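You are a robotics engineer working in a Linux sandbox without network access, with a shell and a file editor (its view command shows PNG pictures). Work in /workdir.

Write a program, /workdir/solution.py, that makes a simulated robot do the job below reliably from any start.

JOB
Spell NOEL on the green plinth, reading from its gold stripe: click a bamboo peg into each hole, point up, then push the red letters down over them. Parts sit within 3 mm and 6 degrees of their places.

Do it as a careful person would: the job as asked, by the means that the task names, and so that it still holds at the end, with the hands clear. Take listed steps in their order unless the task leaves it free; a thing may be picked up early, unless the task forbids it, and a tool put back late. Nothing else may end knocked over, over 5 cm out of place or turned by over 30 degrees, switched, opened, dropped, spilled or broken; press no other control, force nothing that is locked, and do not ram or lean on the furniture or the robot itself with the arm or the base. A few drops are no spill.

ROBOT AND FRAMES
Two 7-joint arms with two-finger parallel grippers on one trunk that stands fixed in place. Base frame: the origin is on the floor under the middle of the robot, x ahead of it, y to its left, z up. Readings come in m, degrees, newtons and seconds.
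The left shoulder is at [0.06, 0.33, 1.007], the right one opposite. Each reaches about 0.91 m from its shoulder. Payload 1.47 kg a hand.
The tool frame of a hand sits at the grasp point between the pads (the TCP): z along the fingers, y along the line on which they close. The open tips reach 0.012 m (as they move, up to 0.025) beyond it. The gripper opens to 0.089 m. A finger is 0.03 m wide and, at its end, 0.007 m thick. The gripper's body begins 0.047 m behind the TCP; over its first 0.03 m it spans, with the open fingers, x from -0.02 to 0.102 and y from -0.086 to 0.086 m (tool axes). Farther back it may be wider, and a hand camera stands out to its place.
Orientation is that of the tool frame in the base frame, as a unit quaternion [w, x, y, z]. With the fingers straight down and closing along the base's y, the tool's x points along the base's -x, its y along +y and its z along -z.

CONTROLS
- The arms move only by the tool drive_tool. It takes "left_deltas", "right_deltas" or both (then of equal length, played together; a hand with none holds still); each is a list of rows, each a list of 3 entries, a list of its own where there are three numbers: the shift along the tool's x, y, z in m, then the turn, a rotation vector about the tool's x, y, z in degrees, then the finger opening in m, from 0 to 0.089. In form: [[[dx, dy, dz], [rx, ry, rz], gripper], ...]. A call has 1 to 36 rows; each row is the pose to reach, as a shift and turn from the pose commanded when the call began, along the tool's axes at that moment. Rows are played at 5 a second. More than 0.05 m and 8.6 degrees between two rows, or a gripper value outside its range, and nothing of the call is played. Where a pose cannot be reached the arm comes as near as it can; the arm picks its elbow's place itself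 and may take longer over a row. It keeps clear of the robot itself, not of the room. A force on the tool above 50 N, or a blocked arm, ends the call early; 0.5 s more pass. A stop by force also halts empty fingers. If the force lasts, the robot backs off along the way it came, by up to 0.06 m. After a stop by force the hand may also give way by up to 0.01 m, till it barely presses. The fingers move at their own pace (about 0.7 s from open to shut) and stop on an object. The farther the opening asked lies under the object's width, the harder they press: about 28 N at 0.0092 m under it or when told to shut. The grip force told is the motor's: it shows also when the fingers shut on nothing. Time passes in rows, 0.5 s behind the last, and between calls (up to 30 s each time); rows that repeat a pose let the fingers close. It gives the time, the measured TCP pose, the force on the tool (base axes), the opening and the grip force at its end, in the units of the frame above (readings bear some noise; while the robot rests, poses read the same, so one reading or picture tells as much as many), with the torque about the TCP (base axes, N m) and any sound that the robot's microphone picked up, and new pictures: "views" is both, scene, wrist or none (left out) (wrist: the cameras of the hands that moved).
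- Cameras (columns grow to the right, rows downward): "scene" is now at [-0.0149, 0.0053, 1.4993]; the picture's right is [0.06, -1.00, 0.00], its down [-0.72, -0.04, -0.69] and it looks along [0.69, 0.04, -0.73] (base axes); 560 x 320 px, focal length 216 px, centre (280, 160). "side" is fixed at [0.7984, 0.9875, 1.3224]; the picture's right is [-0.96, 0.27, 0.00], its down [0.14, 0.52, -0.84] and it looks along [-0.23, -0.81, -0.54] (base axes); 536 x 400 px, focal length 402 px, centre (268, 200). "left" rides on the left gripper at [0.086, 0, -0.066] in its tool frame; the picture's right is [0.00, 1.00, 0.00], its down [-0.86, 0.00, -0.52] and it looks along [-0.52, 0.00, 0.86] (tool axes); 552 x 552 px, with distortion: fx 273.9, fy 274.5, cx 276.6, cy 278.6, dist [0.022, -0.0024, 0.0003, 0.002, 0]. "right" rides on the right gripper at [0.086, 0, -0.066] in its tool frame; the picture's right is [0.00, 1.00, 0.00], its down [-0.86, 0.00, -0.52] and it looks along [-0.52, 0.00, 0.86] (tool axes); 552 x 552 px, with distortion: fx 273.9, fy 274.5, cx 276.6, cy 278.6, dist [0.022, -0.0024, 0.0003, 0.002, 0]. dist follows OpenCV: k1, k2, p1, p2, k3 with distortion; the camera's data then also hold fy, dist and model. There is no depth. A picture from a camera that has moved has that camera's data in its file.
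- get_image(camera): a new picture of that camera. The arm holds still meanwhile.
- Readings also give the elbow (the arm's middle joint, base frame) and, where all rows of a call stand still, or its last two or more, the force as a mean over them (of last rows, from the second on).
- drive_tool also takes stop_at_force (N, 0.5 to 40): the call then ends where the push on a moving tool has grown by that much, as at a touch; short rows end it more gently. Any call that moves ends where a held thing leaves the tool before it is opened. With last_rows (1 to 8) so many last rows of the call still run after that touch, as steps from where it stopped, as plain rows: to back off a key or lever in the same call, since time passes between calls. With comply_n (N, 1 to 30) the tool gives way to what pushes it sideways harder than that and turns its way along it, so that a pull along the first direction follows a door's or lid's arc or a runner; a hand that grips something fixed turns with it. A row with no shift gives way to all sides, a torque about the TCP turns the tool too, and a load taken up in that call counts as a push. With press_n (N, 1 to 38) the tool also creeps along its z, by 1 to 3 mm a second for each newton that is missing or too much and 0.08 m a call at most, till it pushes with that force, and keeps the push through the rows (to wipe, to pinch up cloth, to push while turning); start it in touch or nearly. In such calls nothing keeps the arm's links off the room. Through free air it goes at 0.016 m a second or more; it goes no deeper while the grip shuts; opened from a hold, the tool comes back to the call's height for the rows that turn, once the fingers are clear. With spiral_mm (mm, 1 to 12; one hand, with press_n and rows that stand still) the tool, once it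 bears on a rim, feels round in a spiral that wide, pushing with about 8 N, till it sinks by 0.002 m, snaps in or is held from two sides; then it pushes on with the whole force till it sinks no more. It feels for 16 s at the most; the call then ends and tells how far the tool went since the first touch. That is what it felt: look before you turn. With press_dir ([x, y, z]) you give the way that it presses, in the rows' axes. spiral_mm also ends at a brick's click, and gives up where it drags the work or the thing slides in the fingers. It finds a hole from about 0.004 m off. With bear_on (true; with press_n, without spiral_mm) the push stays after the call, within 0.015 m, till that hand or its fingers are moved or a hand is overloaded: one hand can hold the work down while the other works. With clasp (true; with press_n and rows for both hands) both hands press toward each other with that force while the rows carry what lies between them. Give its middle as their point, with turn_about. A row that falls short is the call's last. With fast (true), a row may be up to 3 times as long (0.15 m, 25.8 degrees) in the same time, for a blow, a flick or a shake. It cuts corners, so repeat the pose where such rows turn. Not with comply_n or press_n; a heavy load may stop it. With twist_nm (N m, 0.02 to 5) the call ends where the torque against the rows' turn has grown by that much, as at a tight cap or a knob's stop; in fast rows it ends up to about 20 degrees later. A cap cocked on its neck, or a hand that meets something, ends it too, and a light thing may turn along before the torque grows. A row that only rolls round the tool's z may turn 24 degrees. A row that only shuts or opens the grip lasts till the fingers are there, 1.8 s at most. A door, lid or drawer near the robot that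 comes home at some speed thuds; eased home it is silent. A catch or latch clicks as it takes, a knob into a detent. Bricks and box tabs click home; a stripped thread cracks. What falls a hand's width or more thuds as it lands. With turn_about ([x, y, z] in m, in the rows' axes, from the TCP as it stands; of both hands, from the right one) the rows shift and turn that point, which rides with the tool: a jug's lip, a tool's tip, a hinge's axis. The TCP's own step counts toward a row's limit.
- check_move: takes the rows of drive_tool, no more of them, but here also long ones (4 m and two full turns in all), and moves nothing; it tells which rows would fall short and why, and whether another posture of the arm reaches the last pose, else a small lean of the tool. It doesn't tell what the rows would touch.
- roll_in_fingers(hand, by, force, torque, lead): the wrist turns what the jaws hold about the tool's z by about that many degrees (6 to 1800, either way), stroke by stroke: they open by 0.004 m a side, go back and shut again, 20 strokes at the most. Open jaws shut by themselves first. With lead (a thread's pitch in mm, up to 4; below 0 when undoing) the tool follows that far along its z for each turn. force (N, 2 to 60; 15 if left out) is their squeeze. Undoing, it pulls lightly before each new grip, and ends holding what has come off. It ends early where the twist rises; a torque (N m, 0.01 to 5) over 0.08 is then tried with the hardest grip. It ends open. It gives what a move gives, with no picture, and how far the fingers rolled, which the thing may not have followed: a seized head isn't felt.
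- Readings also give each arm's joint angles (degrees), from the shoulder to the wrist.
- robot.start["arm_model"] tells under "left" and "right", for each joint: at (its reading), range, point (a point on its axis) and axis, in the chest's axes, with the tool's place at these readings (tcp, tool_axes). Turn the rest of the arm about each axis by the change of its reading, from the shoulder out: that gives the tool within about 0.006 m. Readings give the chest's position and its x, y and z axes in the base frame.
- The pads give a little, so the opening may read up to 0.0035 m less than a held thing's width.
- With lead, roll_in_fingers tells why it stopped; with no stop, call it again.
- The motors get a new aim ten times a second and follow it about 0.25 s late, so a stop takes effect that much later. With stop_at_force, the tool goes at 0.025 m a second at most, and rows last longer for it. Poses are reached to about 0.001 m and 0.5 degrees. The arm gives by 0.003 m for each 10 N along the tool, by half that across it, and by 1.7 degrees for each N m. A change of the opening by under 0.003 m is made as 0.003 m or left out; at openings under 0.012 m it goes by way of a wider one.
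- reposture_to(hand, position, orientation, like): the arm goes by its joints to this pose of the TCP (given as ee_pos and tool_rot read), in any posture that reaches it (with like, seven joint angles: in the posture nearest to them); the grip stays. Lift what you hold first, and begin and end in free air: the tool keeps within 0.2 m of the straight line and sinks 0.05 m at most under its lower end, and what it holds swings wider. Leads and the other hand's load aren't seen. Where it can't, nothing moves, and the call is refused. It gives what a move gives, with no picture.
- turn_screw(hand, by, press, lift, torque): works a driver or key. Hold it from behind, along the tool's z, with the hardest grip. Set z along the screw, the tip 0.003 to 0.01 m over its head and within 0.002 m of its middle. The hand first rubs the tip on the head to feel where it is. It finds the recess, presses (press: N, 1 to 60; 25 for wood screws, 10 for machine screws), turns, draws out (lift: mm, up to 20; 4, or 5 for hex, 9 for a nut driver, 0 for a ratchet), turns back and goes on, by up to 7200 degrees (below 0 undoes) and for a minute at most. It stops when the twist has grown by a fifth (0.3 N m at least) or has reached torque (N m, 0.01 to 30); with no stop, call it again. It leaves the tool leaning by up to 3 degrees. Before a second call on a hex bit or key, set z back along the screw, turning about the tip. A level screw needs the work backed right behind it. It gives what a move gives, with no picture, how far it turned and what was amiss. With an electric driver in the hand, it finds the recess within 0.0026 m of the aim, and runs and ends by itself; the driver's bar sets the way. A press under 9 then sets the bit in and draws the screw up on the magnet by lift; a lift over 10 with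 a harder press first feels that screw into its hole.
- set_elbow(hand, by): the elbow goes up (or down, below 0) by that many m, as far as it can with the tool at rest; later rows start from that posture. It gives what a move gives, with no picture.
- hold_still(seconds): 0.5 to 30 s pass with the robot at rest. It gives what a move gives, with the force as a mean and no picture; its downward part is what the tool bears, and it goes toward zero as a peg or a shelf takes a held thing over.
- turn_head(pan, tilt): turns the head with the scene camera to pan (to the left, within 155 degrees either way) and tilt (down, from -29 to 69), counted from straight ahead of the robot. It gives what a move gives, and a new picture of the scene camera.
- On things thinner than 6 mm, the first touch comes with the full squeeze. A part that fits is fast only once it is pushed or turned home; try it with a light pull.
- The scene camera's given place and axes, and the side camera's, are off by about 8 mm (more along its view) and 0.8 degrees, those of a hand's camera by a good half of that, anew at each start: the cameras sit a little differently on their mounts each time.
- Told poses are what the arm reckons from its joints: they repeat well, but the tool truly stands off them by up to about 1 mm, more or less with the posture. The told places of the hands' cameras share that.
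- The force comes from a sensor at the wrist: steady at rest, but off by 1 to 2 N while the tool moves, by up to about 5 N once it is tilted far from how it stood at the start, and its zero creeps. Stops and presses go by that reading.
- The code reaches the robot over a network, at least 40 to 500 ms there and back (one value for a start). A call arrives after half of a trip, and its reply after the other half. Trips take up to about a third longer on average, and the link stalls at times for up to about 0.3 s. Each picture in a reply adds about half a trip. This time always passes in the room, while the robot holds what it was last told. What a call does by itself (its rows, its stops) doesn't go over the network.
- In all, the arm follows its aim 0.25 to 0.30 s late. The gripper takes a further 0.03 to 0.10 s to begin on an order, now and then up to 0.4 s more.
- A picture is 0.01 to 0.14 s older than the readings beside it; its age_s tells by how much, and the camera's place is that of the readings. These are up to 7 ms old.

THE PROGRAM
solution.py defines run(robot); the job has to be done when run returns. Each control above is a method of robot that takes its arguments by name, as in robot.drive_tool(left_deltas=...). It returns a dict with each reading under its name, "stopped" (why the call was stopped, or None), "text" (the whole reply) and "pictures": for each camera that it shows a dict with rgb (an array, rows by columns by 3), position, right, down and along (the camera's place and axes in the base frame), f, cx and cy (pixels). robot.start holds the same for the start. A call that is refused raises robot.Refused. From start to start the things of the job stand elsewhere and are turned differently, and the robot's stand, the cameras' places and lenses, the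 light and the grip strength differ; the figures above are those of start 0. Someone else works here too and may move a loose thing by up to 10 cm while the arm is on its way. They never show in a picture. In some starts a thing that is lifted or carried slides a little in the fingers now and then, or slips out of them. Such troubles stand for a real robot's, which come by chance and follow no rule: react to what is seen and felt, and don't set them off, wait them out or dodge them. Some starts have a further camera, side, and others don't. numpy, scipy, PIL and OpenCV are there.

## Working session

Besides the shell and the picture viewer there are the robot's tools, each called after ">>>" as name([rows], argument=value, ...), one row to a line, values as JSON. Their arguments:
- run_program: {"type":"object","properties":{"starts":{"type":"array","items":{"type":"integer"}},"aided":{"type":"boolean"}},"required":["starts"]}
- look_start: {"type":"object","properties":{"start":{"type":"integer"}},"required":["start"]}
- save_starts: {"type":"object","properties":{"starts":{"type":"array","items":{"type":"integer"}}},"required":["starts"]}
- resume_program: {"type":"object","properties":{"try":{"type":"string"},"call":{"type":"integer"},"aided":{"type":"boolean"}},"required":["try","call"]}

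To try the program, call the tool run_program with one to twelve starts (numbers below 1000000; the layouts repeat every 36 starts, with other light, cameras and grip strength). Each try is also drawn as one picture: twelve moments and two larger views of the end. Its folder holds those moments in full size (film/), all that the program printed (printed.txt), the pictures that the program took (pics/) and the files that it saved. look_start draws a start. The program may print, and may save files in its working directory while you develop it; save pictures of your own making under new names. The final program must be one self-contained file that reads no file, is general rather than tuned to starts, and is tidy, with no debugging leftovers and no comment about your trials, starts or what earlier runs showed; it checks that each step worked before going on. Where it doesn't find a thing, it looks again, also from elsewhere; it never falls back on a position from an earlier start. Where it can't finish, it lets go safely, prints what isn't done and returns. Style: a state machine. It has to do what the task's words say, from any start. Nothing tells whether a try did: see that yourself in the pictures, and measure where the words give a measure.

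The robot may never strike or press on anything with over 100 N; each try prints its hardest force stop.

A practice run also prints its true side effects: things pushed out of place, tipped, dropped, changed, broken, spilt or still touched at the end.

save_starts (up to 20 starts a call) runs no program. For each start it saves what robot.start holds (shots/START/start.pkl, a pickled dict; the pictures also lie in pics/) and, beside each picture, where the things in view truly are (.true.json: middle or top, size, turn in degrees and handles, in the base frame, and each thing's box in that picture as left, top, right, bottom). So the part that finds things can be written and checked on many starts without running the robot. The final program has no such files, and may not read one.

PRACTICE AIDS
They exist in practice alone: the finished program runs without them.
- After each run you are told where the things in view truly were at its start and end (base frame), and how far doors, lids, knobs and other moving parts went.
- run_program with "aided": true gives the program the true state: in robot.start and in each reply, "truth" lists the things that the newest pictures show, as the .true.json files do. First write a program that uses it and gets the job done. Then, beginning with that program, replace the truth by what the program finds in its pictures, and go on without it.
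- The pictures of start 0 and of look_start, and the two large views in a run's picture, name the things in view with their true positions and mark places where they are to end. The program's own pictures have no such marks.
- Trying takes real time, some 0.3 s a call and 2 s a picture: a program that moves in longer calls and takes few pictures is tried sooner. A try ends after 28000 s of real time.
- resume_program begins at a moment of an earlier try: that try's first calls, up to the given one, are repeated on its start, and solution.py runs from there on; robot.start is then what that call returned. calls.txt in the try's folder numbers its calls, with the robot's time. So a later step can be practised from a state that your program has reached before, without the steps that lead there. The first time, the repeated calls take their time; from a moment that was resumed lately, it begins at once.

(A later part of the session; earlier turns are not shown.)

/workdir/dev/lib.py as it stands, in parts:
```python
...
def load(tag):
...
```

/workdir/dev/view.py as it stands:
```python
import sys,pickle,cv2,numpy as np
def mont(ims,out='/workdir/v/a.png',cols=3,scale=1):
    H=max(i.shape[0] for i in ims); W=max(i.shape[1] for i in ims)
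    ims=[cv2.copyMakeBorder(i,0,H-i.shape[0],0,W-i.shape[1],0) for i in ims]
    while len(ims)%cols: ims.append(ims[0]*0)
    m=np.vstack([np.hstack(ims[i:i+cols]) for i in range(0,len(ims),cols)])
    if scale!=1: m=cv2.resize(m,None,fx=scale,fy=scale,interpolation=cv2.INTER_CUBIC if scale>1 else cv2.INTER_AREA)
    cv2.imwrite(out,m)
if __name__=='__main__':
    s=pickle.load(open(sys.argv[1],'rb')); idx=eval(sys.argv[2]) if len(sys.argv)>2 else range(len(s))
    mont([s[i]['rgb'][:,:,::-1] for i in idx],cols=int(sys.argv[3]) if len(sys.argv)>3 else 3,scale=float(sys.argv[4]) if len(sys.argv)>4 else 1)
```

```bash
cd /workdir; cat src/f_things.py src/g_room.py
```

```text
# ---------------------------------------------------------------------------- the letters

LETTER_SIZE = np.array([0.07, 0.03, 0.11])
RESTS = [np.eye(3), rot(X, 180), rot(X, 90), rot(X, -90), rot(Y, 90), rot(Y, -90)]


class Shape:
    """A letter: convex outlines in millimetres, drawn out to the letter's thickness."""

    grain, least_area = 1.5 * MM, 4e-4

    def __init__(self, name, outlines, holes, place, look_alikes):
        self.name, self.holes = name, holes
        self.seat = pose([place * MM, 0, LETTER_SIZE[2] / 2])
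        self.look_alikes = pose(rotation=[np.eye(3), *look_alikes])
        self.pieces = [np.array([[x, y, z] for y in (-15, 15) for x, z in corners]) * MM for corners in outlines]
        grid = np.moveaxis(np.mgrid[-35:36:2.5, -15:16:2.5, -55:56:2.5], 0, 3)
        face = [[any(cv2.pointPolygonTest(np.float32(corners), (x, z), True) > -1.3 for corners in outlines)
                 for x, _, z in column] for column in grid[:, 0]]
        inside = np.pad(np.broadcast_to(np.array(face)[:, None], grid.shape[:3]), 1)
        depth = ndimage.distance_transform_cdt(inside)[1:-1, 1:-1, 1:-1]
        self.surface = grid[depth == 1] * MM
        self.sparse = grid[::2, ::3, ::2][depth[::2, ::3, ::2] == 1] * MM
        self.core = grid[2::4, 2::4, 2::5][depth[2::4, 2::4, 2::5] > 1] * MM

    def alike(self, first, second, distance, angle):
        """Whether two poses give the same silhouettes, within a distance and an angle."""
        distances, angles = apart(first, second @ self.look_alikes)
        return distances[0] < distance and angles.min() < angle

    def distinct(self, turns, angle):
        """The orientations that differ from each other by more than an angle."""
        kept = np.zeros((0, 3, 3))
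        for turn in turns:
            traces = np.einsum('aij,bij->ab', kept, turn @ self.look_alikes[:, :3, :3])
            if not (traces > 1 + 2 * math.cos(math.radians(angle))).any():
                kept = np.concatenate([kept, [turn]])
        return kept

    def resting_turns(self):
        return self.distinct([rot(Z, yaw) @ rest for rest in RESTS for yaw in range(0, 360, 15)], 5)

    def all_turns(self):
        return self.distinct(Rotation.random(5000, random_state=0).as_matrix(), 18)


def bar(left, right, low, high):
    return [(left, low), (right, low), (right, high), (left, high)]


O_SIDE = [(11, -55), (18, -54.2), (23.5, -51.9), (28.3, -48.3), (31.9, -43.5), (34.2, -38), (35, -32),
          (35, 32), (34.2, 38), (31.9, 43.5), (28.3, 48.3), (23.5, 51.9), (18, 54.2), (11, 55)]
N_STROKE = [(-35, 55), (-35, 50), (13, -55), (35, -55), (35, -50), (-13, 55)]
LETTERS = [
    Shape('N', [bar(-35, -15, -55, 55), bar(15, 35, -55, 55), N_STROKE], (0, 1), -123, [rot(Y, 180)]),
    Shape('O', [O_SIDE, [(-x, z) for x, z in O_SIDE], bar(-12, 12, 31, 55), bar(-12, 12, -55, -31)],
          (2,), -41, [rot(Y, 180), rot(Z, 180), rot(X, 180)]),
    Shape('E', [bar(-35, -11, -55, 55), bar(-35, 35, -55, -31), bar(-35, 27, -11, 11), bar(-35, 35, 31, 55)],
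          (3, 4), 41, [rot(X, 180)]),
    Shape('L', [bar(-35, -11, -55, 55), bar(-35, 35, -55, -31)], (5, 6), 123, []),
]


class RedSpace:
    """The cells of a box over the table that look red from all sides."""

    CELL, RIM = 0.006, 14

    def __init__(self, evidence, low, high):
        self.corner = np.array(low) - self.CELL * self.RIM
        size = np.ceil((np.array(high) - low) / self.CELL).astype(int)
        cells = np.argwhere(np.ones(size, bool)) + self.RIM
        kept, votes = evidence.carve(self.corner + cells * self.CELL, 2)
        self.scores = np.full(size + 2 * self.RIM, -1.5, np.float32)
        self.scores[tuple(cells[kept].T)] = np.where(votes >= 2, 1, -0.2)
        near = ndimage.maximum_filter(ndimage.binary_erosion(self.scores > 0), 7)
        self.middles = cells[near[tuple(cells.T)]]

    def guesses(self, shape, turns, levels=None):
        """Poses of a letter that fill the red cells best, a few for each place."""
        found, scores_at = [], self.scores.ravel()
        strides = np.array(self.scores.strides) // self.scores.itemsize
        cells = self.middles[self.middles.sum(1) % 2 == 0 if levels else (self.middles % 2 == 0).all(1)]
        cells = cells[::len(cells) // (60000 if levels else 6000) + 1]
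        for turn in turns:
            middles, heights = cells, self.corner[2] + cells[:, 2] * self.CELL
            if levels:
                wanted = np.array(levels) + np.abs(turn[2]) @ LETTER_SIZE / 2
                nearest = wanted[np.abs(heights[:, None] - wanted).argmin(1)]
                level = np.abs(heights - nearest) < self.CELL / 2
                middles, heights = cells[level], nearest[level]
            bases, offsets = middles @ strides, np.rint(shape.core @ turn.T / self.CELL).astype(int) @ strides
            likely = np.flatnonzero(scores_at[bases[:, None] + offsets[::7]].mean(1) > 0.1)
            scores = scores_at[bases[likely, None] + offsets].mean(1)
            while len(likely) and scores.max() > 0.3:
                tied = likely[scores > scores.max() - 0.02]
                tied = tied[np.abs(middles[tied] - middles[tied[0]]).max(1) <= 6]
                best = tied[np.abs(middles[tied] - middles[tied].mean(0)).sum(1).argmin()]
                place = [*(self.corner + middles[best] * self.CELL)[:2], heights[best]]
                found.append((scores.max(), pose(place, turn)))
                elsewhere = np.abs(middles[likely] - middles[best]).max(1) > 6
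                likely, scores = likely[elsewhere], scores[elsewhere]
        kept = []
        for _, frame in sorted(found, key=lambda guess: -guess[0])[:500]:
            rivals = [other for other in kept if np.linalg.norm(other[:3, 3] - frame[:3, 3]) < 0.045]
            if len(rivals) < 6 and len(kept) < 24 and not any(shape.alike(frame, other, 0.02, 35) for other in rivals):
                kept.append(frame)
        return kept


def find_letters(views, shapes, others, low, high, top):
    """Poses of those letters that the views show beyond doubt within a box, and doubtful ones.

    Letters are sought at rest on the table, the board or the plinth first, then in any pose.
    """
    sure, doubtful = {}, {}
    for tumbled in (False, True):
        known = [*others, *sure.items()]
        evidence = Evidence(views, 'red', known)
        space, fits = RedSpace(evidence, low, high), []
        for shape in shapes:
            if shape not in sure:
                guesses = space.guesses(shape, shape.resting_turns, [top + TABLE, top + BOARD, top])
                fits += [(shape, evidence.refine(shape, frame, AT_REST), 1.0) for frame in guesses]
                if tumbled:
                    fits += [(shape, evidence.refine(shape, frame, ANYHOW, (9, 9, 7, 7, 5, 3, 2)), 0.98)
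                             for frame in space.guesses(shape, shape.all_turns) + guesses[:6]]
        chosen, leads = {}, {}
        while fits:
            evidence = Evidence(views, 'red', [*known, *chosen.items()])
            gains = np.array([favour * evidence.gain(shape, frame) for shape, frame, favour in fits])
            if gains.max() < 1e-3:
                break
            shape, frame, _ = fits[gains.argmax()]
            rivals = [gain for gain, (other, rival, _) in zip(gains, fits) if apart(frame, rival)[0] < 0.05
                      and not (other is shape and shape.alike(frame, rival, 0.012, 20))]
            chosen[shape], leads[shape] = frame, 1 - max(rivals, default=0) / gains.max()
            fits = [fit for fit, gain in zip(fits, gains) if fit[0] is not shape and gain > 1e-3]
        doubtful = {}
        for shape, frame in chosen.items():
            evidence = Evidence(views, 'red', [*known, *(pair for pair in chosen.items() if pair[0] is not shape)])
            clear = evidence.fits(shape, frame, 0.06 if tumbled else 0.025) and leads[shape] > 0.025
            (sure if clear else doubtful)[shape] = frame
        if len(sure) == len(shapes):
            break
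    return sure, doubtful


def hole_contrast(view, shape, frame, others):
    """How plainly the lower end of a letter at this pose shows holes; None if it isn't seen well."""
    sight = view.camera[:3, 3] - apply(frame, -Z * LETTER_SIZE[2] / 2)
    if -unit(sight) @ frame[:3, 2] < 0.5 or np.linalg.norm(sight) > 0.33:
        return None
    screen = silhouette(view, [pair for pair in others if view.depths(pair[1][:3, 3]) < view.depths(frame[:3, 3])])
    colour = cv2.GaussianBlur(view.rgb[..., 0] - view.rgb[..., 1], (0, 0), 0.7)
    patch, dips = level_grid(np.arange(-8, 9), np.arange(-10, 11), -52) * MM, []
    for hole in shape.holes:
        points = apply(frame, patch + X * (HOLES[hole, 0] - shape.seat[0, 3]))
        if view.sees(points).all() and (view.sample(view.red, points) > 0).mean() > 0.6 \
                and not view.sample(screen, points).any():
            shades = view.sample(colour, points)
            dips.append((1 - shades / ndimage.grey_closing(shades, 13).clip(5))[4:-4, 5:-5].max())
    return np.mean(dips) if dips else None


# ---------------------------------------------------------------------------- the pegs

PEG_LENGTH, PEG_RADIUS, HOLE_DEPTH = 0.038, 0.004, 0.018
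RACK_HOLES = np.array([[x * MM, -0.12, -0.012] for x in range(-120, 121, 40)])


class Peg:
    """A peg; its frame has its origin at the point, and z away from the foot."""

    grain, least_area = 0.6 * MM, 4e-5

    def __init__(self, frame, showing=PEG_LENGTH, hole=None):
        self.frame, self.showing, self.hole, self.home = frame, showing, hole, False

    @property
    def pieces(self):
        ring = np.array([rot(Z, angle) @ X for angle in range(0, 360, 36)])
        return [np.vstack([ring * radius - Z * depth for radius, depth in
                           ((0.7 * MM, 0), (PEG_RADIUS, 0.0055), (PEG_RADIUS, self.showing))])]

    @property
    def surface(self):
        return skin(block((-3, 3), (-3, 3), (-self.showing / MM, 0)), 0.002)

    @property
    def standing(self):
        return slant_of(self.frame[:3, 2]) < 25


def find_pegs(views, known, low, high):
    """Pegs in any pose within a box, apart from the known ones; also places that are in doubt."""
    evidence = Evidence(views, 'bamboo', [(peg, peg.frame) for peg in known])
    grid = np.stack(np.meshgrid(*[np.arange(a, b, 0.0025, dtype=np.float32) for a, b in zip(low, high)],
                                indexing='ij'), -1)
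    kept, votes = evidence.carve(grid.reshape(-1, 3), 1)
    solid = np.zeros(grid.shape[:3], bool)
    solid.ravel()[kept[votes >= 2]] = True
    labels, _ = ndimage.label(solid)
    found, doubtful = [], []
    for label, window in enumerate(ndimage.find_objects(labels), 1):
        points = grid[window][labels[window] == label].astype(float)
        if not 25 < len(points) < 900:
            continue
        middle = points.mean(0)
        axis = np.linalg.svd(points - middle, full_matrices=False)[2][0]
        axes = [axis, -axis, unit(axis * [1, 1, 0]), -unit(axis * [1, 1, 0]), Z]
        turns = [Rotation.align_vectors([way], [Z])[0].as_matrix() for way in axes]
        peg = Peg(None)
        peg.frame = evidence.best(peg, [pose(middle + turn[:, 2] * PEG_LENGTH / 2, turn) for turn in turns], ANYHOW)
        if evidence.fits(peg, peg.frame, 0.1) and evidence.compare(peg, peg.frame)[0] > 3.5e-4:
            found.append(peg)
        elif evidence.fits(peg, peg.frame, 0.4):
            doubtful.append((evidence.misfit(peg, peg.frame), middle))
    return found, [middle for _, middle in sorted(doubtful, key=lambda pair: pair[0])]


def point_lead(view, peg):
    """How much better a peg's pose explains the shape of its two ends than the reversed pose."""
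    ends = []
    for depth in (1.5 * MM, PEG_LENGTH - 1.5 * MM):
        across = unit(np.cross(peg.frame[:3, 2], peg.frame[:3, 3] - view.camera[:3, 3]))
        line = apply(peg.frame, -Z * depth) + np.linspace(-6, 6, 25)[:, None] * MM * across
        ends.append(view.sample(view.bamboo, line).clip(0).sum() * 0.5 * MM)
    return ends[1] - ends[0]


# ---------------------------------------------------------------------------- room to move

class Relief:
    """The height of whatever stands at each place of the table."""

    CELL, CORNER, SHAPE = 0.002, np.array([0.0, -0.9]), (600, 900)

    def __init__(self, heights):
        self.heights = np.array(np.broadcast_to(heights, self.SHAPE), np.float32)
        self.widened = {}

    def cells(self, points):
        index = np.clip(((points[..., :2] - self.CORNER) / self.CELL).astype(int), 0, np.array(self.SHAPE) - 1)
        return index[..., 0], index[..., 1]

    def plus(self, clouds):
        """This relief with things added, each given by points on its surface."""
        result = Relief(self.heights)
        for points in clouds:
            np.maximum.at(result.heights, self.cells(points), points[:, 2])
        return result

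    def under(self, points, berth):
        """The greatest height within a berth around each point."""
        if berth not in self.widened:
            self.widened[berth] = cv2.dilate(self.heights, disc(round(berth / self.CELL)))
        return self.widened[berth][self.cells(points)]

    def headroom(self, frames, points, berth):
        """For each of the frames, how high a body riding with it stays over everything."""
        placed = apply(frames, points)
        return (placed[..., 2] - self.under(placed, berth)).min(-1)


def routes(arm, start, goal, body, relief, margin=0.012):
    """Paths of the tool that keep a body riding with it clear of the relief, the lowest first."""
    if relief.headroom(goal, body, 0.002) < -MM:
        return
    top, ways = max(start[2, 3], goal[2, 3]), [False, True]
    for level in [0, *np.arange(top, top + 0.25, 0.02)]:
        above = [arm.model.within_reach(raised(end, level - end[2, 3]), 0.012) if level > end[2, 3] + MM else end
                 for end in (start, goal)]
        rise = [] if above[0] is start else list(glide(start, above[0]))
        descent = [] if above[1] is goal else list(glide(above[1], goal))
        if descent and relief.headroom(glide(above[1], goal, step=0.008), body, 0.002).min() < -MM:
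            continue
        for long_way in list(ways):
            fine = np.array([above[0], *glide(*above, long_way, step=0.015)])
            if relief.headroom(fine, body, margin).min() >= margin / 2:
                ways.remove(long_way)
                yield np.array(rise + list(glide(*above, long_way, step=0.04)) + descent)
        if not ways:
            return


def gap_between(links, other_links):
    """The least distance between the middle lines of two arms."""
    first, second = (np.concatenate([np.linspace(a, b, 8) for a, b in itertools.pairwise(chain)])
                     for chain in (links, other_links))
    return np.linalg.norm(first[:, None] - second, axis=2).min()


def travel(arm, goal, relief, posture=None):
    """Take an empty hand to a pose; a posture that is given is the one to arrive in."""
    body = hand_points(round(arm.width, 2))
    if posture is None:
        postures = arm.model.postures_for(goal)
        if not len(postures):
            raise Trouble(f'the {arm.side} hand cannot reach that pose')
        posture = postures[0]
    for path in routes(arm, arm.commanded, goal, body, relief):
        _, ends = arm.model.follow(arm.posture, path)
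        if len(ends) and np.abs(ends[0] - posture).max() < 1.2 and len(path) < 30:
            try:
                return arm.move(path)
            except Trouble:
                break
    aloft = relief.heights.max() + 0.11
    if arm.commanded[2, 3] < aloft - 0.01:
        arm.move_to(arm.model.within_reach(raised(arm.commanded, aloft - arm.commanded[2, 3])))
    above = goal if goal[2, 3] > aloft else arm.model.within_reach(raised(goal, aloft - goal[2, 3]))
    if not arm.reposture(above, posture):
        for tool in (arm.commanded, above):
            neutral = pose(arm.model.shoulder + [0.42, 0, 0.08], pointing(swing_and_twist(tool)[1], 0))
            for easy in arm.model.postures_for(neutral)[:1]:
                arm.reposture(neutral, easy)
        if not arm.reposture(above, posture):
            raise Trouble(f'the {arm.side} arm finds no way')
    if above is not goal:
        arm.move_to(goal)


def viewpoints(arm, target, heading, pitch, distance, roll, relief):
    """Poses from which an arm's camera looks at a target about as wished, the best first."""
    changes = np.array(list(itertools.product(
        (0, -15, 15, -30, 30, -50, 50), (0, 10, 20, 35), (1, 1.2, 1.45, 1.8),
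        range(-180, 180, 45) if roll is None else (roll, roll - 35, roll + 35))), float)
    headings, pitches = heading + changes[:, 0], np.minimum(pitch + changes[:, 1], 90)
    sights = Rotation.from_euler('ZYZ', np.c_[headings, pitches - 90, changes[:, 3]], degrees=True).as_matrix()
    turns = sights @ pointing(0, -CAMERA_AIM)
    tools = pose(target + sights[:, :, 2] * distance * changes[:, 2:3] - turns @ CAMERA_PLACE, turns)
    cost = np.abs(changes[:, 0]) / 30 + changes[:, 1] / 18 + 2.5 * (changes[:, 2] - 1)
    cost += apart(arm.commanded, tools)[1] / 250 if roll is None else np.abs(changes[:, 3] - roll) / 70
    good = (arm.model.spare_reach(tools) > 0.02) & (slant_of(-turns[:, :, 2]) < 66) & (tools[:, 0, 3] > 0.28)
    for index in np.flatnonzero(good)[np.argsort(cost[good])]:
        if relief.headroom(tools[index], hand_points(WIDE_OPEN), 0.02) > 0.02:
            postures = arm.model.postures_for(tools[index])
            if len(postures) and arm.model.strain(postures[:1])[0] < 1.5:
                yield tools[index], postures[0]
```

```bash
cd /workdir; cat dev/lib.py dev/s1.py dev/t3.py dev/show.py; cat dump.py
```

```text
import glob,sys,os,pickle,time
sys.path.insert(0,'/workdir'); sys.path.insert(0,'/workdir/dev')
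for _f in sorted(glob.glob('/workdir/src/*.py')): exec(compile(open(_f).read(),_f,'exec'))
from view import mont
os.chdir('/workdir')
from dump import truth
def start(s): return pickle.load(open(f'/workdir/shots/{s}/start.pkl','rb'))
def true_plinth(s):
    th,p=truth(s); return pose([p[3][0]+.12,p[3][1],.776],rot(Z,-90))
def load(tag):
    d=pickle.load(open(glob.glob(f'runs/{tag}*/shots.pkl')[0],'rb')); V=[]
    arms=None
    for s in d['shots']:
        if arms is None:
            rd=dict(s['rd']); arms={h:Arm(None,rd,h) for h in('left','right')}
            for h in arms: arms[h].mount_error=d['mounts'][h]
        rd.update(s['rd']); v=View(s['pic'],list(arms.values()),arms.get(s['cam'])); v.tag=s['tag']; V.append(v)
    return d,V
SETS=['012_start0']+['013_start%d'%s for s in(46,49,57,58,61,68)]
def crop(v,c,r=.08,size=220,gamma=.7):
    p=v.project(np.array(c)); k=size/2/(r*v.scale_at(np.array(c)))
    M=np.array([[k,0,size/2-k*p[0]],[0,k,size/2-k*p[1]]])
    im=cv2.warpAffine(v.rgb,M,(size,size),flags=cv2.INTER_CUBIC); return (255*(im.clip(0,255)/255)**gamma)[:,:,::-1].astype(np.uint8).copy(),M
import pickle,time
def run(robot):
    rd=dict(robot.start); arms=[Arm(robot,rd,h) for h in('left','right')]; shots=[]
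    tr={t['name']:t for t in rd['truth']}; pegs={}
    def snap(arm,tag):
        r=robot.get_image(camera=arm.side); rd.update(r); v=View(r['pictures'][arm.side],arms,arm)
        shots.append(dict(pic=r['pictures'][arm.side],cam=arm.side,tag=tag,rd={k:x for k,x in rd.items() if k not in('pictures','text')}))
        for t in r['truth']: tr[t['name']]=t
        return v
    def look(arm,target,h,p,d,roll,tag):
        t0=time.process_time()
        for T,q in itertools.islice(viewpoints(arm,target,h,p,d,roll,relief),2):
            t1=time.process_time()
            try: travel(arm,T,relief,q)
            except Trouble as e: print('trouble',e); continue
            print(tag,arm.side,'t',rd['time_s'],'cpu',round(t1-t0,2),round(time.process_time()-t1,2),np.degrees(q).round(),arm.read('joint angles'))
            return snap(arm,tag)
    P=spot_plinth([View(rd['pictures']['scene'],arms)]+[View(rd['pictures'][a.side],arms,a) for a in arms])
    relief=Relief(P[2,3]+.09); sight=[]
    def park(arm):
        c=P[:3,3]; e=np.array([.27,c[1]+arm.outward*.42,1.08]); d=c-e
        look(arm,c,heading_of(d),35,np.linalg.norm(d),0,'park')
    park(arms[1])
    for arm in arms:
        c=P[:3,3]; h0=heading_of(c-arm.model.shoulder); o=arm.outward
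        for dh,p,d,roll,off in((-45*o,45,.32,0,0),(0,70,.24,-70*o,0),(20*o,70,.24,-170*o,0),(50*o,45,.32,-170*o,0),(0,40,.32,None,.3),(0,40,.32,None,.31)):
            tg=c+[-.04,o*off,.02*(off>0)]
            hh=h0+dh if not off else (o*50 if off==.3 else -o*30)
            v=look(arm,tg,hh,p,d,roll,'cal' if not off else 'side')
            m=v and match_holes(v,P)
            print('   holes',m and (len(m[0]),m[2][:3,3].round(4),heading_of(m[2][:3,0]).round(1)))
            if m: sight.append((v,m[0],m[1])); P=m[2] if len(sight)==1 else P
        P,res=calibrate(sight,P,arms); print('cal',P[:3,3].round(4),heading_of(P[:3,0]).round(2),res.round(2),[(a.mount_error[:3,3]*1e3).round(1) for a in arms])
        for k in 'noel':
            t=tr.get('tall letter '+k)
            if t and t['tilt']>45 and (t['centre'][1]>P[1,3])==(o>0):
                for hh in (-90,0,90,180): look(arm,np.array(t['centre']),t['yaw']+hh,40,.22,None,'lying'+k)
        if o>0:
            look(arm,P[:3,3]+[-.12,.06,0],0,45,.2,0,'rack')
            print(robot.check_move(left_deltas=[[[0,0,-.05],[0,0,0],.08]])['text'])
        park(arm)
    pickle.dump(dict(shots=shots,truth=tr,mounts={a.side:a.mount_error for a in arms},plinth=P),open('shots.pkl','wb'))
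    print(' '*1500);print('done',P[:3,3].round(4),res.round(2),tr['sign plinth']['centre'] if 'sign plinth' in tr else None)
from lib import *
def overlay(V,L,name='/workdir/v/a.png',cols=6,scale=.55):
    ims=[]
    for v in V:
        im=v.rgb[:,:,::-1].clip(0,255).astype(np.uint8).copy()
        for k,f in L:
            c,_=cv2.findContours(silhouette(v,[(k,f)]),cv2.RETR_LIST,cv2.CHAIN_APPROX_NONE); cv2.drawContours(im,c,-1,(255,255,0),1)
        ims.append(im)
    mont(ims,name,cols,scale)
if __name__=='__main__':
  for t in SETS:
    d,V=load(t); P=d['plinth']; t0=time.time(); TP=true_plinth(int(t.split('start')[1]))
    S=[(v,*m[:2]) for v in V if v.tag in('cal','side') and (m:=match_holes(v,P))]; P,res=calibrate(S,P,list({v.carrier for v in V})); [v.recalibrated() for v in V]; t0=time.time()
    W=[v for v in V if not v.tag.startswith('lying') and v.tag!='rack']
    c=P[:3,3]
    F,D=find_letters(W,LETTERS,[],c+[-.25,-.6,TABLE],c+[.25,.6,.12],c[2])
    print(t,len(S),round(time.time()-t0,1),'s',[k.name for k in D],[(k.name,round(np.linalg.norm(f[:3,3]-d['truth']['tall letter '+k.name.lower()]['centre'])*1e3,1).item()) for k,f in F.items()])
    R=[v for v in V if v.tag=='rack']; o=[]
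    for vs in (R,[v for v in V if v.tag=='cal']):
        ev=Evidence(vs,'bamboo'); o=[]
        for h in RACK_HOLES:
            p=Peg(P@pose(h+Z*.026),.026); f=ev.refine(p,p.frame,stiffness((.005,.005,.005 if len(vs)>1 else 1e-4),(.3,.3,.3)))
            m=ev.misfit(p,f); o.append('%s %s'%(((f[:3,3]-apply(TP,h+Z*.026))*1e3).round(1),m and round(m,2)))
        print('   ',*o[::2])
    t0=time.time(); f,db=find_pegs([v for v in V if v.tag=='cal'],[],c+[-.22,-.3,TABLE],c+[.12,.3,.03]); print('    general',len(f),len(db),round(time.time()-t0,1),[(apply(inverse(P),p.frame[:3,3])*1e3).round().tolist() for p in f][:3],[(apply(inverse(P),m)*1e3).round().tolist() for m in db if abs(apply(inverse(P),m)[1]+.12)>.01])
from lib import *
d=pickle.load(open(glob.glob(f'runs/{sys.argv[1]}*/shots.pkl')[0],'rb')); S=d['shots']
idx=eval(sys.argv[2]) if len(sys.argv)>2 else range(len(S))
ims=[]
for i in idx:
    im=S[i]['pic']['rgb'][:,:,::-1].copy(); cv2.putText(im,f"{i} {S[i]['tag']}",(5,545),0,.9,(255,255,255),2); ims.append(im)
mont(ims,cols=int(sys.argv[3]) if len(sys.argv)>3 else 6,scale=float(sys.argv[4]) if len(sys.argv)>4 else .55)
import json,glob,pickle
import numpy as np
def truth(s):
    th={}; pegs=set()
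    for f in glob.glob(f'shots/{s%36}/pics/*.true.json')+glob.glob(f'shots/{s%36+36}/pics/*.true.json'):
        for t in json.load(open(f))['things']:
            if t['name']=='bamboo peg': pegs.add(tuple(t['centre']))
            else: th[t['name']]=t
    return th,sorted(pegs,key=lambda a:a[1])
if __name__=='__main__':
  for s in range(36):
    th,p=truth(s)
    b=np.array(p[3][:2])+[.06,0]
    print(s,'board',b.round(3),th.get('sign plinth',{}).get('yaw'),' '.join('%s(%+.2f,%+.2f,%d%s)'%(k,*(np.array(th['tall letter '+k]['centre'][:2])-b),th['tall letter '+k]['yaw'],{0.807:'',0.775:' EDGE'}.get(th['tall letter '+k]['centre'][2],' FLAT')) for k in 'noel'))
```

```bash
cd /workdir; python dump.py; cat dev/view.py; python -c "
import json
d=json.load(open('shots/5/pics/000_scene.true.json'))
for t in d['things']: print(t)
"
```

```text
0 board [0.685 0.13 ] -90.0 n(-0.03,-0.15,6) o(-0.10,+0.22,178) e(-0.04,-0.46,-15 EDGE) l(-0.03,+0.44,-164 FLAT)
1 board [0.685 0.03 ] -90.0 n(+0.04,-0.35,9) o(+0.01,+0.23,171) e(-0.08,-0.31,152) l(-0.10,+0.35,149)
2 board [ 0.535 -0.02 ] -90.0 n(-0.05,-0.33,132) o(+0.03,+0.35,79) e(+0.09,-0.23,-139) l(+0.02,+0.26,174)
3 board [0.585 0.03 ] -90.0 n(-0.04,-0.32,-107) o(+0.10,+0.36,-52) e(+0.06,-0.32,-50) l(+0.00,+0.27,-95)
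4 board [0.535 0.18 ] -90.0 n(-0.09,-0.17,-166) o(+0.05,+0.22,41) e(+0.03,-0.24,18) l(+0.07,+0.29,9)
5 board [0.685 0.08 ] -90.0 n(-0.08,-0.34,-179) o(+0.09,+0.29,129) e(-0.05,-0.44,155 FLAT) l(+0.01,+0.24,124)
6 board [0.585 0.13 ] -90.0 n(-0.11,-0.06,94) o(-0.04,+0.25,-125) e(-0.02,-0.35,143) l(+0.05,+0.30,132)
7 board [0.585 0.18 ] -90.0 n(-0.11,-0.02,82) o(+0.10,+0.28,72) e(+0.08,-0.23,-166) l(-0.05,+0.29,-19)
8 board [0.585 0.18 ] -90.0 n(-0.09,-0.23,-139) o(-0.12,+0.30,91) e(+0.08,-0.28,130) l(-0.05,+0.31,75)
9 board [0.635 0.03 ] -90.0 n(-0.09,-0.23,-53) o(+0.10,+0.22,-19) e(+0.02,-0.26,171) l(-0.07,+0.26,171)
10 board [0.585 0.13 ] None n(+0.20,-0.17,92 FLAT) o(+0.18,+0.28,-68 FLAT) e(-0.03,-0.19,60) l(-0.05,+0.29,-88)
11 board [0.635 0.08 ] -90.0 n(+0.11,-0.29,134) o(-0.10,-0.05,89) e(-0.02,-0.30,147) l(+0.09,+0.29,141)
12 board [0.635 0.03 ] -90.0 n(-0.02,-0.22,-74) o(-0.11,+0.11,76) e(+0.11,-0.44,-150 FLAT) l(+0.10,+0.28,95)
13 board [0.585 0.18 ] -90.0 n(+0.10,-0.43,179 FLAT) o(-0.11,+0.12,-74) e(-0.00,-0.45,165 EDGE) l(-0.04,+0.23,-23)
14 board [ 0.535 -0.02 ] -90.0 n(+0.01,-0.22,149) o(-0.08,+0.31,-11) e(-0.01,-0.30,-146) l(+0.03,+0.24,117)
15 board [0.635 0.03 ] -90.0 n(-0.06,-0.28,43) o(-0.08,+0.34,127) e(+0.05,-0.27,-152) l(+0.00,+0.24,39)
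16 board [0.585 0.18 ] -90.0 n(-0.03,-0.23,95) o(-0.01,+0.23,-164) e(-0.05,-0.34,-5) l(-0.05,+0.32,-50)
17 board [0.585 0.03 ] -90.0 n(-0.03,-0.34,85) o(-0.09,+0.25,-172) e(+0.11,-0.29,-33) l(-0.06,+0.35,-110)
18 board [0.535 0.18 ] -90.0 n(-0.00,-0.12,86) o(-0.04,+0.18,-63) e(+0.01,-0.36,-20) l(+0.05,+0.36,-15)
19 board [0.685 0.08 ] -90.0 n(-0.07,-0.24,-117) o(-0.11,+0.12,95) e(+0.05,-0.31,-106) l(+0.07,+0.31,104)
20 board [0.535 0.03 ] -90.0 n(+0.01,-0.22,10) o(-0.05,+0.27,-32) e(-0.07,-0.30,98) l(+0.10,+0.24,152)
21 board [0.735 0.03 ] None n(-0.03,-0.31,-98) o(-0.09,+0.22,56) e(-0.01,-0.13,89) l(-0.02,+0.28,-79)
22 board [0.635 0.13 ] -90.0 n(+0.07,-0.25,-150) o(+0.20,+0.20,84 FLAT) e(-0.03,-0.33,-99) l(-0.10,+0.31,-99)
23 board [ 0.585 -0.02 ] -90.0 n(-0.11,-0.28,-105) o(-0.01,+0.16,78) e(+0.08,-0.26,112) l(+0.09,+0.26,54)
24 board [0.685 0.13 ] None n(+0.10,-0.31,136) o(-0.01,+0.05,76) e(+0.02,-0.28,171) l(-0.02,+0.22,-100)
25 board [0.585 0.13 ] -90.0 n(+0.03,-0.28,4) o(-0.06,+0.45,-94 EDGE) e(+0.06,-0.44,-14 FLAT) l(-0.03,+0.27,88)
26 board [0.635 0.03 ] -90.0 n(-0.03,-0.17,-13) o(+0.20,+0.26,-96 FLAT) e(+0.10,-0.27,-33) l(-0.04,+0.37,50)
27 board [0.635 0.03 ] -90.0 n(-0.05,-0.31,-46) o(-0.01,+0.10,-92) e(+0.07,-0.31,35) l(-0.00,+0.24,127)
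28 board [0.585 0.13 ] -90.0 n(-0.04,-0.31,176) o(-0.11,+0.15,-89) e(+0.11,-0.28,5) l(-0.09,+0.31,4)
29 board [0.635 0.18 ] -90.0 n(+0.09,-0.23,41) o(+0.05,+0.24,-33) e(-0.03,-0.27,-163) l(+0.11,+0.32,-130)
30 board [0.685 0.18 ] None n(+0.03,-0.24,150) o(+0.07,+0.37,47) e(-0.03,-0.34,-115) l(+0.08,+0.30,8)
31 board [0.635 0.08 ] -90.0 n(+0.10,-0.33,-175) o(-0.10,+0.08,-73) e(-0.02,-0.37,-133) l(+0.09,+0.30,105)
32 board [ 0.635 -0.02 ] None n(-0.01,-0.08,95) o(-0.01,+0.46,-1 FLAT) e(+0.10,-0.36,57) l(-0.09,+0.28,155)
33 board [0.585 0.08 ] -90.0 n(-0.02,-0.23,2) o(-0.02,+0.09,-83) e(+0.09,-0.22,-169) l(-0.09,+0.30,-128)
34 board [0.685 0.08 ] -90.0 n(-0.11,-0.15,71) o(-0.10,+0.30,125) e(-0.01,-0.07,105) l(-0.01,+0.29,-162)
35 board [0.585 0.03 ] -90.0 n(-0.05,-0.26,127) o(-0.01,+0.45,-178 FLAT) e(+0.07,-0.31,-12) l(-0.06,+0.30,151)
import sys,pickle,cv2,numpy as np
def mont(ims,out='/workdir/v/a.png',cols=3,scale=1):
    H=max(i.shape[0] for i in ims); W=max(i.shape[1] for i in ims)
    ims=[cv2.copyMakeBorder(i,0,H-i.shape[0],0,W-i.shape[1],0) for i in ims]
    while len(ims)%cols: ims.append(ims[0]*0)
    m=np.vstack([np.hstack(ims[i:i+cols]) for i in range(0,len(ims),cols)])
    if scale!=1: m=cv2.resize(m,None,fx=scale,fy=scale,interpolation=cv2.INTER_CUBIC if scale>1 else cv2.INTER_AREA)
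    cv2.imwrite(out,m)
if __name__=='__main__':
    s=pickle.load(open(sys.argv[1],'rb')); idx=eval(sys.argv[2]) if len(sys.argv)>2 else range(len(s))
    mont([s[i]['rgb'][:,:,::-1] for i in idx],cols=int(sys.argv[3]) if len(sys.argv)>3 else 3,scale=float(sys.argv[4]) if len(sys.argv)>4 else 1)
{'name': 'tall letter n', 'centre': [0.601, -0.258, 0.807], 'size': [0.07, 0.03, 0.11], 'yaw': -179.0, 'tilt': 0, 'foot_top_z': [0.752, 0.862], 'box': [328, 153, 344, 187]}
{'name': 'tall letter o', 'centre': [0.774, 0.372, 0.807], 'size': [0.07, 0.03, 0.11], 'yaw': 129.0, 'tilt': 0, 'foot_top_z': [0.752, 0.862], 'box': [165, 135, 187, 162]}
{'name': 'tall letter e', 'centre': [0.638, -0.364, 0.755], 'size': [0.07, 0.03, 0.11], 'yaw': 155.0, 'tilt': 90, 'foot_top_z': [0.74, 0.77], 'box': [342, 159, 373, 183]}
{'name': 'tall letter l', 'centre': [0.691, 0.316, 0.807], 'size': [0.07, 0.03, 0.11], 'yaw': 124.0, 'tilt': 0, 'foot_top_z': [0.752, 0.862], 'box': [179, 151, 200, 177]}
{'name': 'bamboo peg', 'centre': [0.625, 0.2, 0.771], 'size': [0.008, 0.008, 0.038], 'yaw': -90.0, 'tilt': 0, 'foot_top_z': [0.752, 0.79]}
{'name': 'bamboo peg', 'centre': [0.625, 0.16, 0.771], 'size': [0.008, 0.008, 0.038], 'yaw': -90.0, 'tilt': 0, 'foot_top_z': [0.752, 0.79]}
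{'name': 'bamboo peg', 'centre': [0.625, 0.12, 0.771], 'size': [0.008, 0.008, 0.038], 'yaw': -90.0, 'tilt': 0, 'foot_top_z': [0.752, 0.79]}
{'name': 'bamboo peg', 'centre': [0.625, 0.08, 0.771], 'size': [0.008, 0.008, 0.038], 'yaw': -90.0, 'tilt': 0, 'foot_top_z': [0.752, 0.79]}
{'name': 'bamboo peg', 'centre': [0.625, 0.04, 0.771], 'size': [0.008, 0.008, 0.038], 'yaw': -90.0, 'tilt': 0, 'foot_top_z': [0.752, 0.79]}
{'name': 'bamboo peg', 'centre': [0.625, 0.0, 0.771], 'size': [0.008, 0.008, 0.038], 'yaw': -90.0, 'tilt': 0, 'foot_top_z': [0.752, 0.79]}
{'name': 'bamboo peg', 'centre': [0.625, -0.04, 0.771], 'size': [0.008, 0.008, 0.038], 'yaw': -90.0, 'tilt': 0, 'foot_top_z': [0.752, 0.79]}
{'name': 'sign kit board', 'centre': [0.685, 0.08, 0.752], 'size': [0.74, 0.24, 0.024], 'yaw': -90.0, 'tilt': 0, 'foot_top_z': [0.74, 0.764], 'box': [148, 145, 343, 200]}
{'name': 'sign plinth', 'centre': [0.745, 0.08, 0.764], 'size': [0.35, 0.06, 0.024], 'yaw': -90.0, 'tilt': 0, 'foot_top_z': [0.752, 0.776], 'box': [207, 148, 290, 165]}
```

View /workdir/start0/pics/000_side.png

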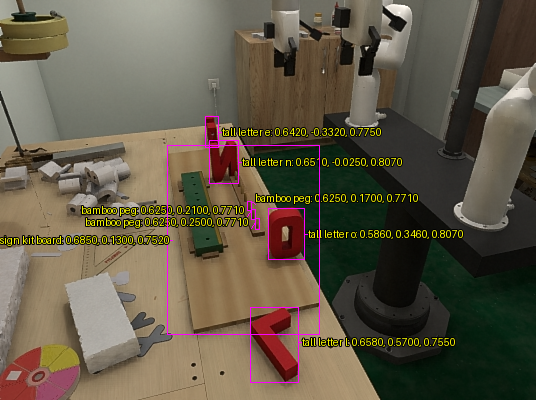

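View /workdir/start0/pics/000_scene.png

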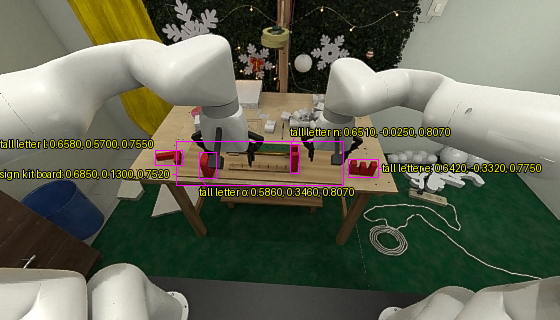

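```bash
cd /workdir; cat dev/e3.py dev/e6.py; sed -n 1,79p dev/base.py | grep -n "def tool" -A6; python dev/show.py 013_start46 "range(18)" 6 .5
```

```text
HY=np.array([148,98,41,-20,-52,-100.5,-141.5])*1e-3
def extra(r):
    L=[l for l in r['text'].split('\n') if not l.split(':')[0] in r and not l.startswith(('left joints','right joints'))]
    print('   >>',L,[k for k in r if not k.startswith(('left','right','chest','head')) and k not in('text','stopped','time_s','pictures','truth')])
def run(robot):
    b=Bot(robot)
    b.go('right',tool([.40,-.45,1.05],20))
    b.go('left',tool([.5,.05,.9]))
    for i,(tilt,off,mode) in enumerate([(0,(0,0),'stop'),(30,(0,0),'stop'),(30,(0,0),'spiral'),(30,(.002,0),'spiral'),(30,(0,.003),'spiral'),(30,(.001,.001),'press')]):
        print('PEG',i,tilt,off,mode)
        t=math.radians(tilt); dep=.025*math.cos(t)+.015*math.sin(t)
        P=np.array([.475,.1-.04*i,.776+dep]); H=np.array([.595+off[0],-.02+HY[i]+off[1],.776+.024+dep])
        b.line('left',tool(P+.04*Z,0,tilt),grip=.024,hold=3); b.snap('left','pre')
        b.line('left',tool(P,0,tilt),step=.01)
        b.line('left',tool(P,0,tilt),grip=0,hold=3); 
        extra(b.line('left',tool(P+.04*Z,0,tilt),step=.01))
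        b.line('left',tool(H+.012*Z,0,tilt)); b.snap('left','held')
        dn=b.cmd['left'][:3,:3].T@-Z
        if mode=='stop':
            for f in (3,6,10,20):
                r=b.line('left',tool(H-.026*Z,0,tilt),step=.002,stop_at_force=f,hold=0); extra(r); print('  depth',H[2]-r['left_ee_pos'][2])
        else:
            b.line('left',tool(H+.002*Z,0,tilt),step=.005)
            k=dict(spiral_mm=4) if mode=='spiral' else {}
            r=b.line('left',b.cmd['left'],hold=15,press_n=20,press_dir=dn.tolist(),**k); extra(r); print('  depth',H[2]-r['left_ee_pos'][2])
        b.snap('left','in')
        extra(b.line('left',b.cmd['left'],grip=.02,hold=3))
        T=b.cmd['left'].copy(); T[2,3]+=.05; b.line('left',T,step=.01)
    b.line('left',tool([.58,0,.87],0,20),grip=.089); p=b.snap('left','end'); print([t for t in p['truth'] if 'peg' in t['name']])
    b.save()
def P(*a): print('#',*a)
def run(robot):
    b=Bot(robot)
    b.line('left',tool([.5,.2,1.0],0,30))
    tr={'n':([.488,-.346],132,.123,'right'),'o':([.561,.326],79,.041,'left'),'e':([.625,-.249],-139,-.041,'right'),'l':([.552,.243],174,-.123,'left')}
    def tru(k,h,tag,g):
        p=b.snap(h,tag+k); L=b.T(h)@inv(g); P(tag,[(t['centre'],t['yaw'],t['tilt']) for t in p['truth'] if t['name']=='tall letter '+k],'expected',L[:3,3].round(4))
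    for k in 'olne':
        c,yaw,ty,h=tr[k]; sg=1 if h=='left' else -1; P('LETTER',k)
        L=pose(c+[.807],rot(Z,yaw))
        g=pose([0,0,0],rot(Z,90))@tool([0,.023 if k=='l' else 0,.055-.028+.0265],0,30) if k in 'enl' else tool([0,0,.045],0,20)
        G=L@g
        if not b.go(h,pose([0,0,.14])@G): P('no go'); continue
        b.line(h,G,grip=.05 if k in'lo' else .089)
        r=b.line(h,G,grip={'e':.060,'n':.062,'o':.018,'l':.020}[k],hold=3); P('grip',r[h+'_grip_width'],r[h+'_grasp_force'])
        g=inv(L)@b.T(h)
        b.line(h,pose([0,0,.14])@G)
        Tg=pose([.594,-.02+ty,.776],rot(Z,90)@rot(X,-10 if k=='o' else 0) if k=='o' else rot(Z,-90))@pose([0,0,.055])@g
        if k=='o': r=b.line(h,pose([0,0,.12])@Tg)
        else:
            r=b.go(h,pose([0,0,.13])@Tg)
            if r is None:
                b.go(h,pose(b.T(h)[:3,3]+[0,0,.05],tool([0,0,0],yaw+90)[:3,:3])); b.go(h,tool([.5,ty*.5,1.05])); r=b.go(h,pose([0,0,.13])@Tg)
        if r is None or r['stopped']: P('carry failed',r and r['stopped']); b.go(h,tool([.40,sg*.45,1.05],-sg*20)); continue
        b.line(h,pose([0,0,.03])@Tg); tru(k,h,'hover',g)
        for d in (16,12,8,4,0,-4,-8):
            r=b.line(h,pose([0,0,d*.001])@Tg,step=.003,hold=0); P('height',d,round((r[h+'_ee_pos'][2]-Tg[2,3])*1e3,1),r[h+'_contact_force'],r[h+'_grip_width'],r[h+'_grasp_force'],r.get('heard',''),r['stopped'] or '')
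            if r[h+'_contact_force'][2]>10 or r['stopped']: break
        tru(k,h,'down',g)
        if k=='n':
            for d in (3,6,10):
                r=b.line(h,pose([0,0,d*.001])@Tg,step=.003,hold=0); P('pull',d,round((r[h+'_ee_pos'][2]-Tg[2,3])*1e3,1),r[h+'_contact_force'])
            tru(k,h,'pulled',g)
        b.line(h,b.T(h),grip=.04 if k in'lo' else .078,hold=2); b.line(h,pose([0,0,.08])@Tg,step=.02); tru(k,h,'after',g)
        b.line(h,pose([-.05,0,.14])@Tg)
        if k in 'l': b.go(h,tool([.40,sg*.35,1.05],-sg*20))
    b.save()
11:def tool(p,yaw=0,tilt=0,side=0):
12-    return pose(p,rot(Z,yaw)@rot(Y,-tilt)@rot(X,side)@DOWN)
13-class Kin:
14-    def __init__(s,m,chest):
15-        s.at=np.radians(m['at']); s.lim=np.radians(m['range']); s.pt=np.array(m['point'])+chest; s.ax=np.array(m['axis']); s.ax/=np.linalg.norm(s.ax,axis=1)[:,None]
16-        s.T0=pose(np.array(m['tcp'])+chest,Rot.from_matrix(np.array(m['tool_axes']).T).as_matrix())
17-        s.K=np.array([np.cross(np.eye(3),a) for a in s.ax]); s.K2=s.K@s.K
```

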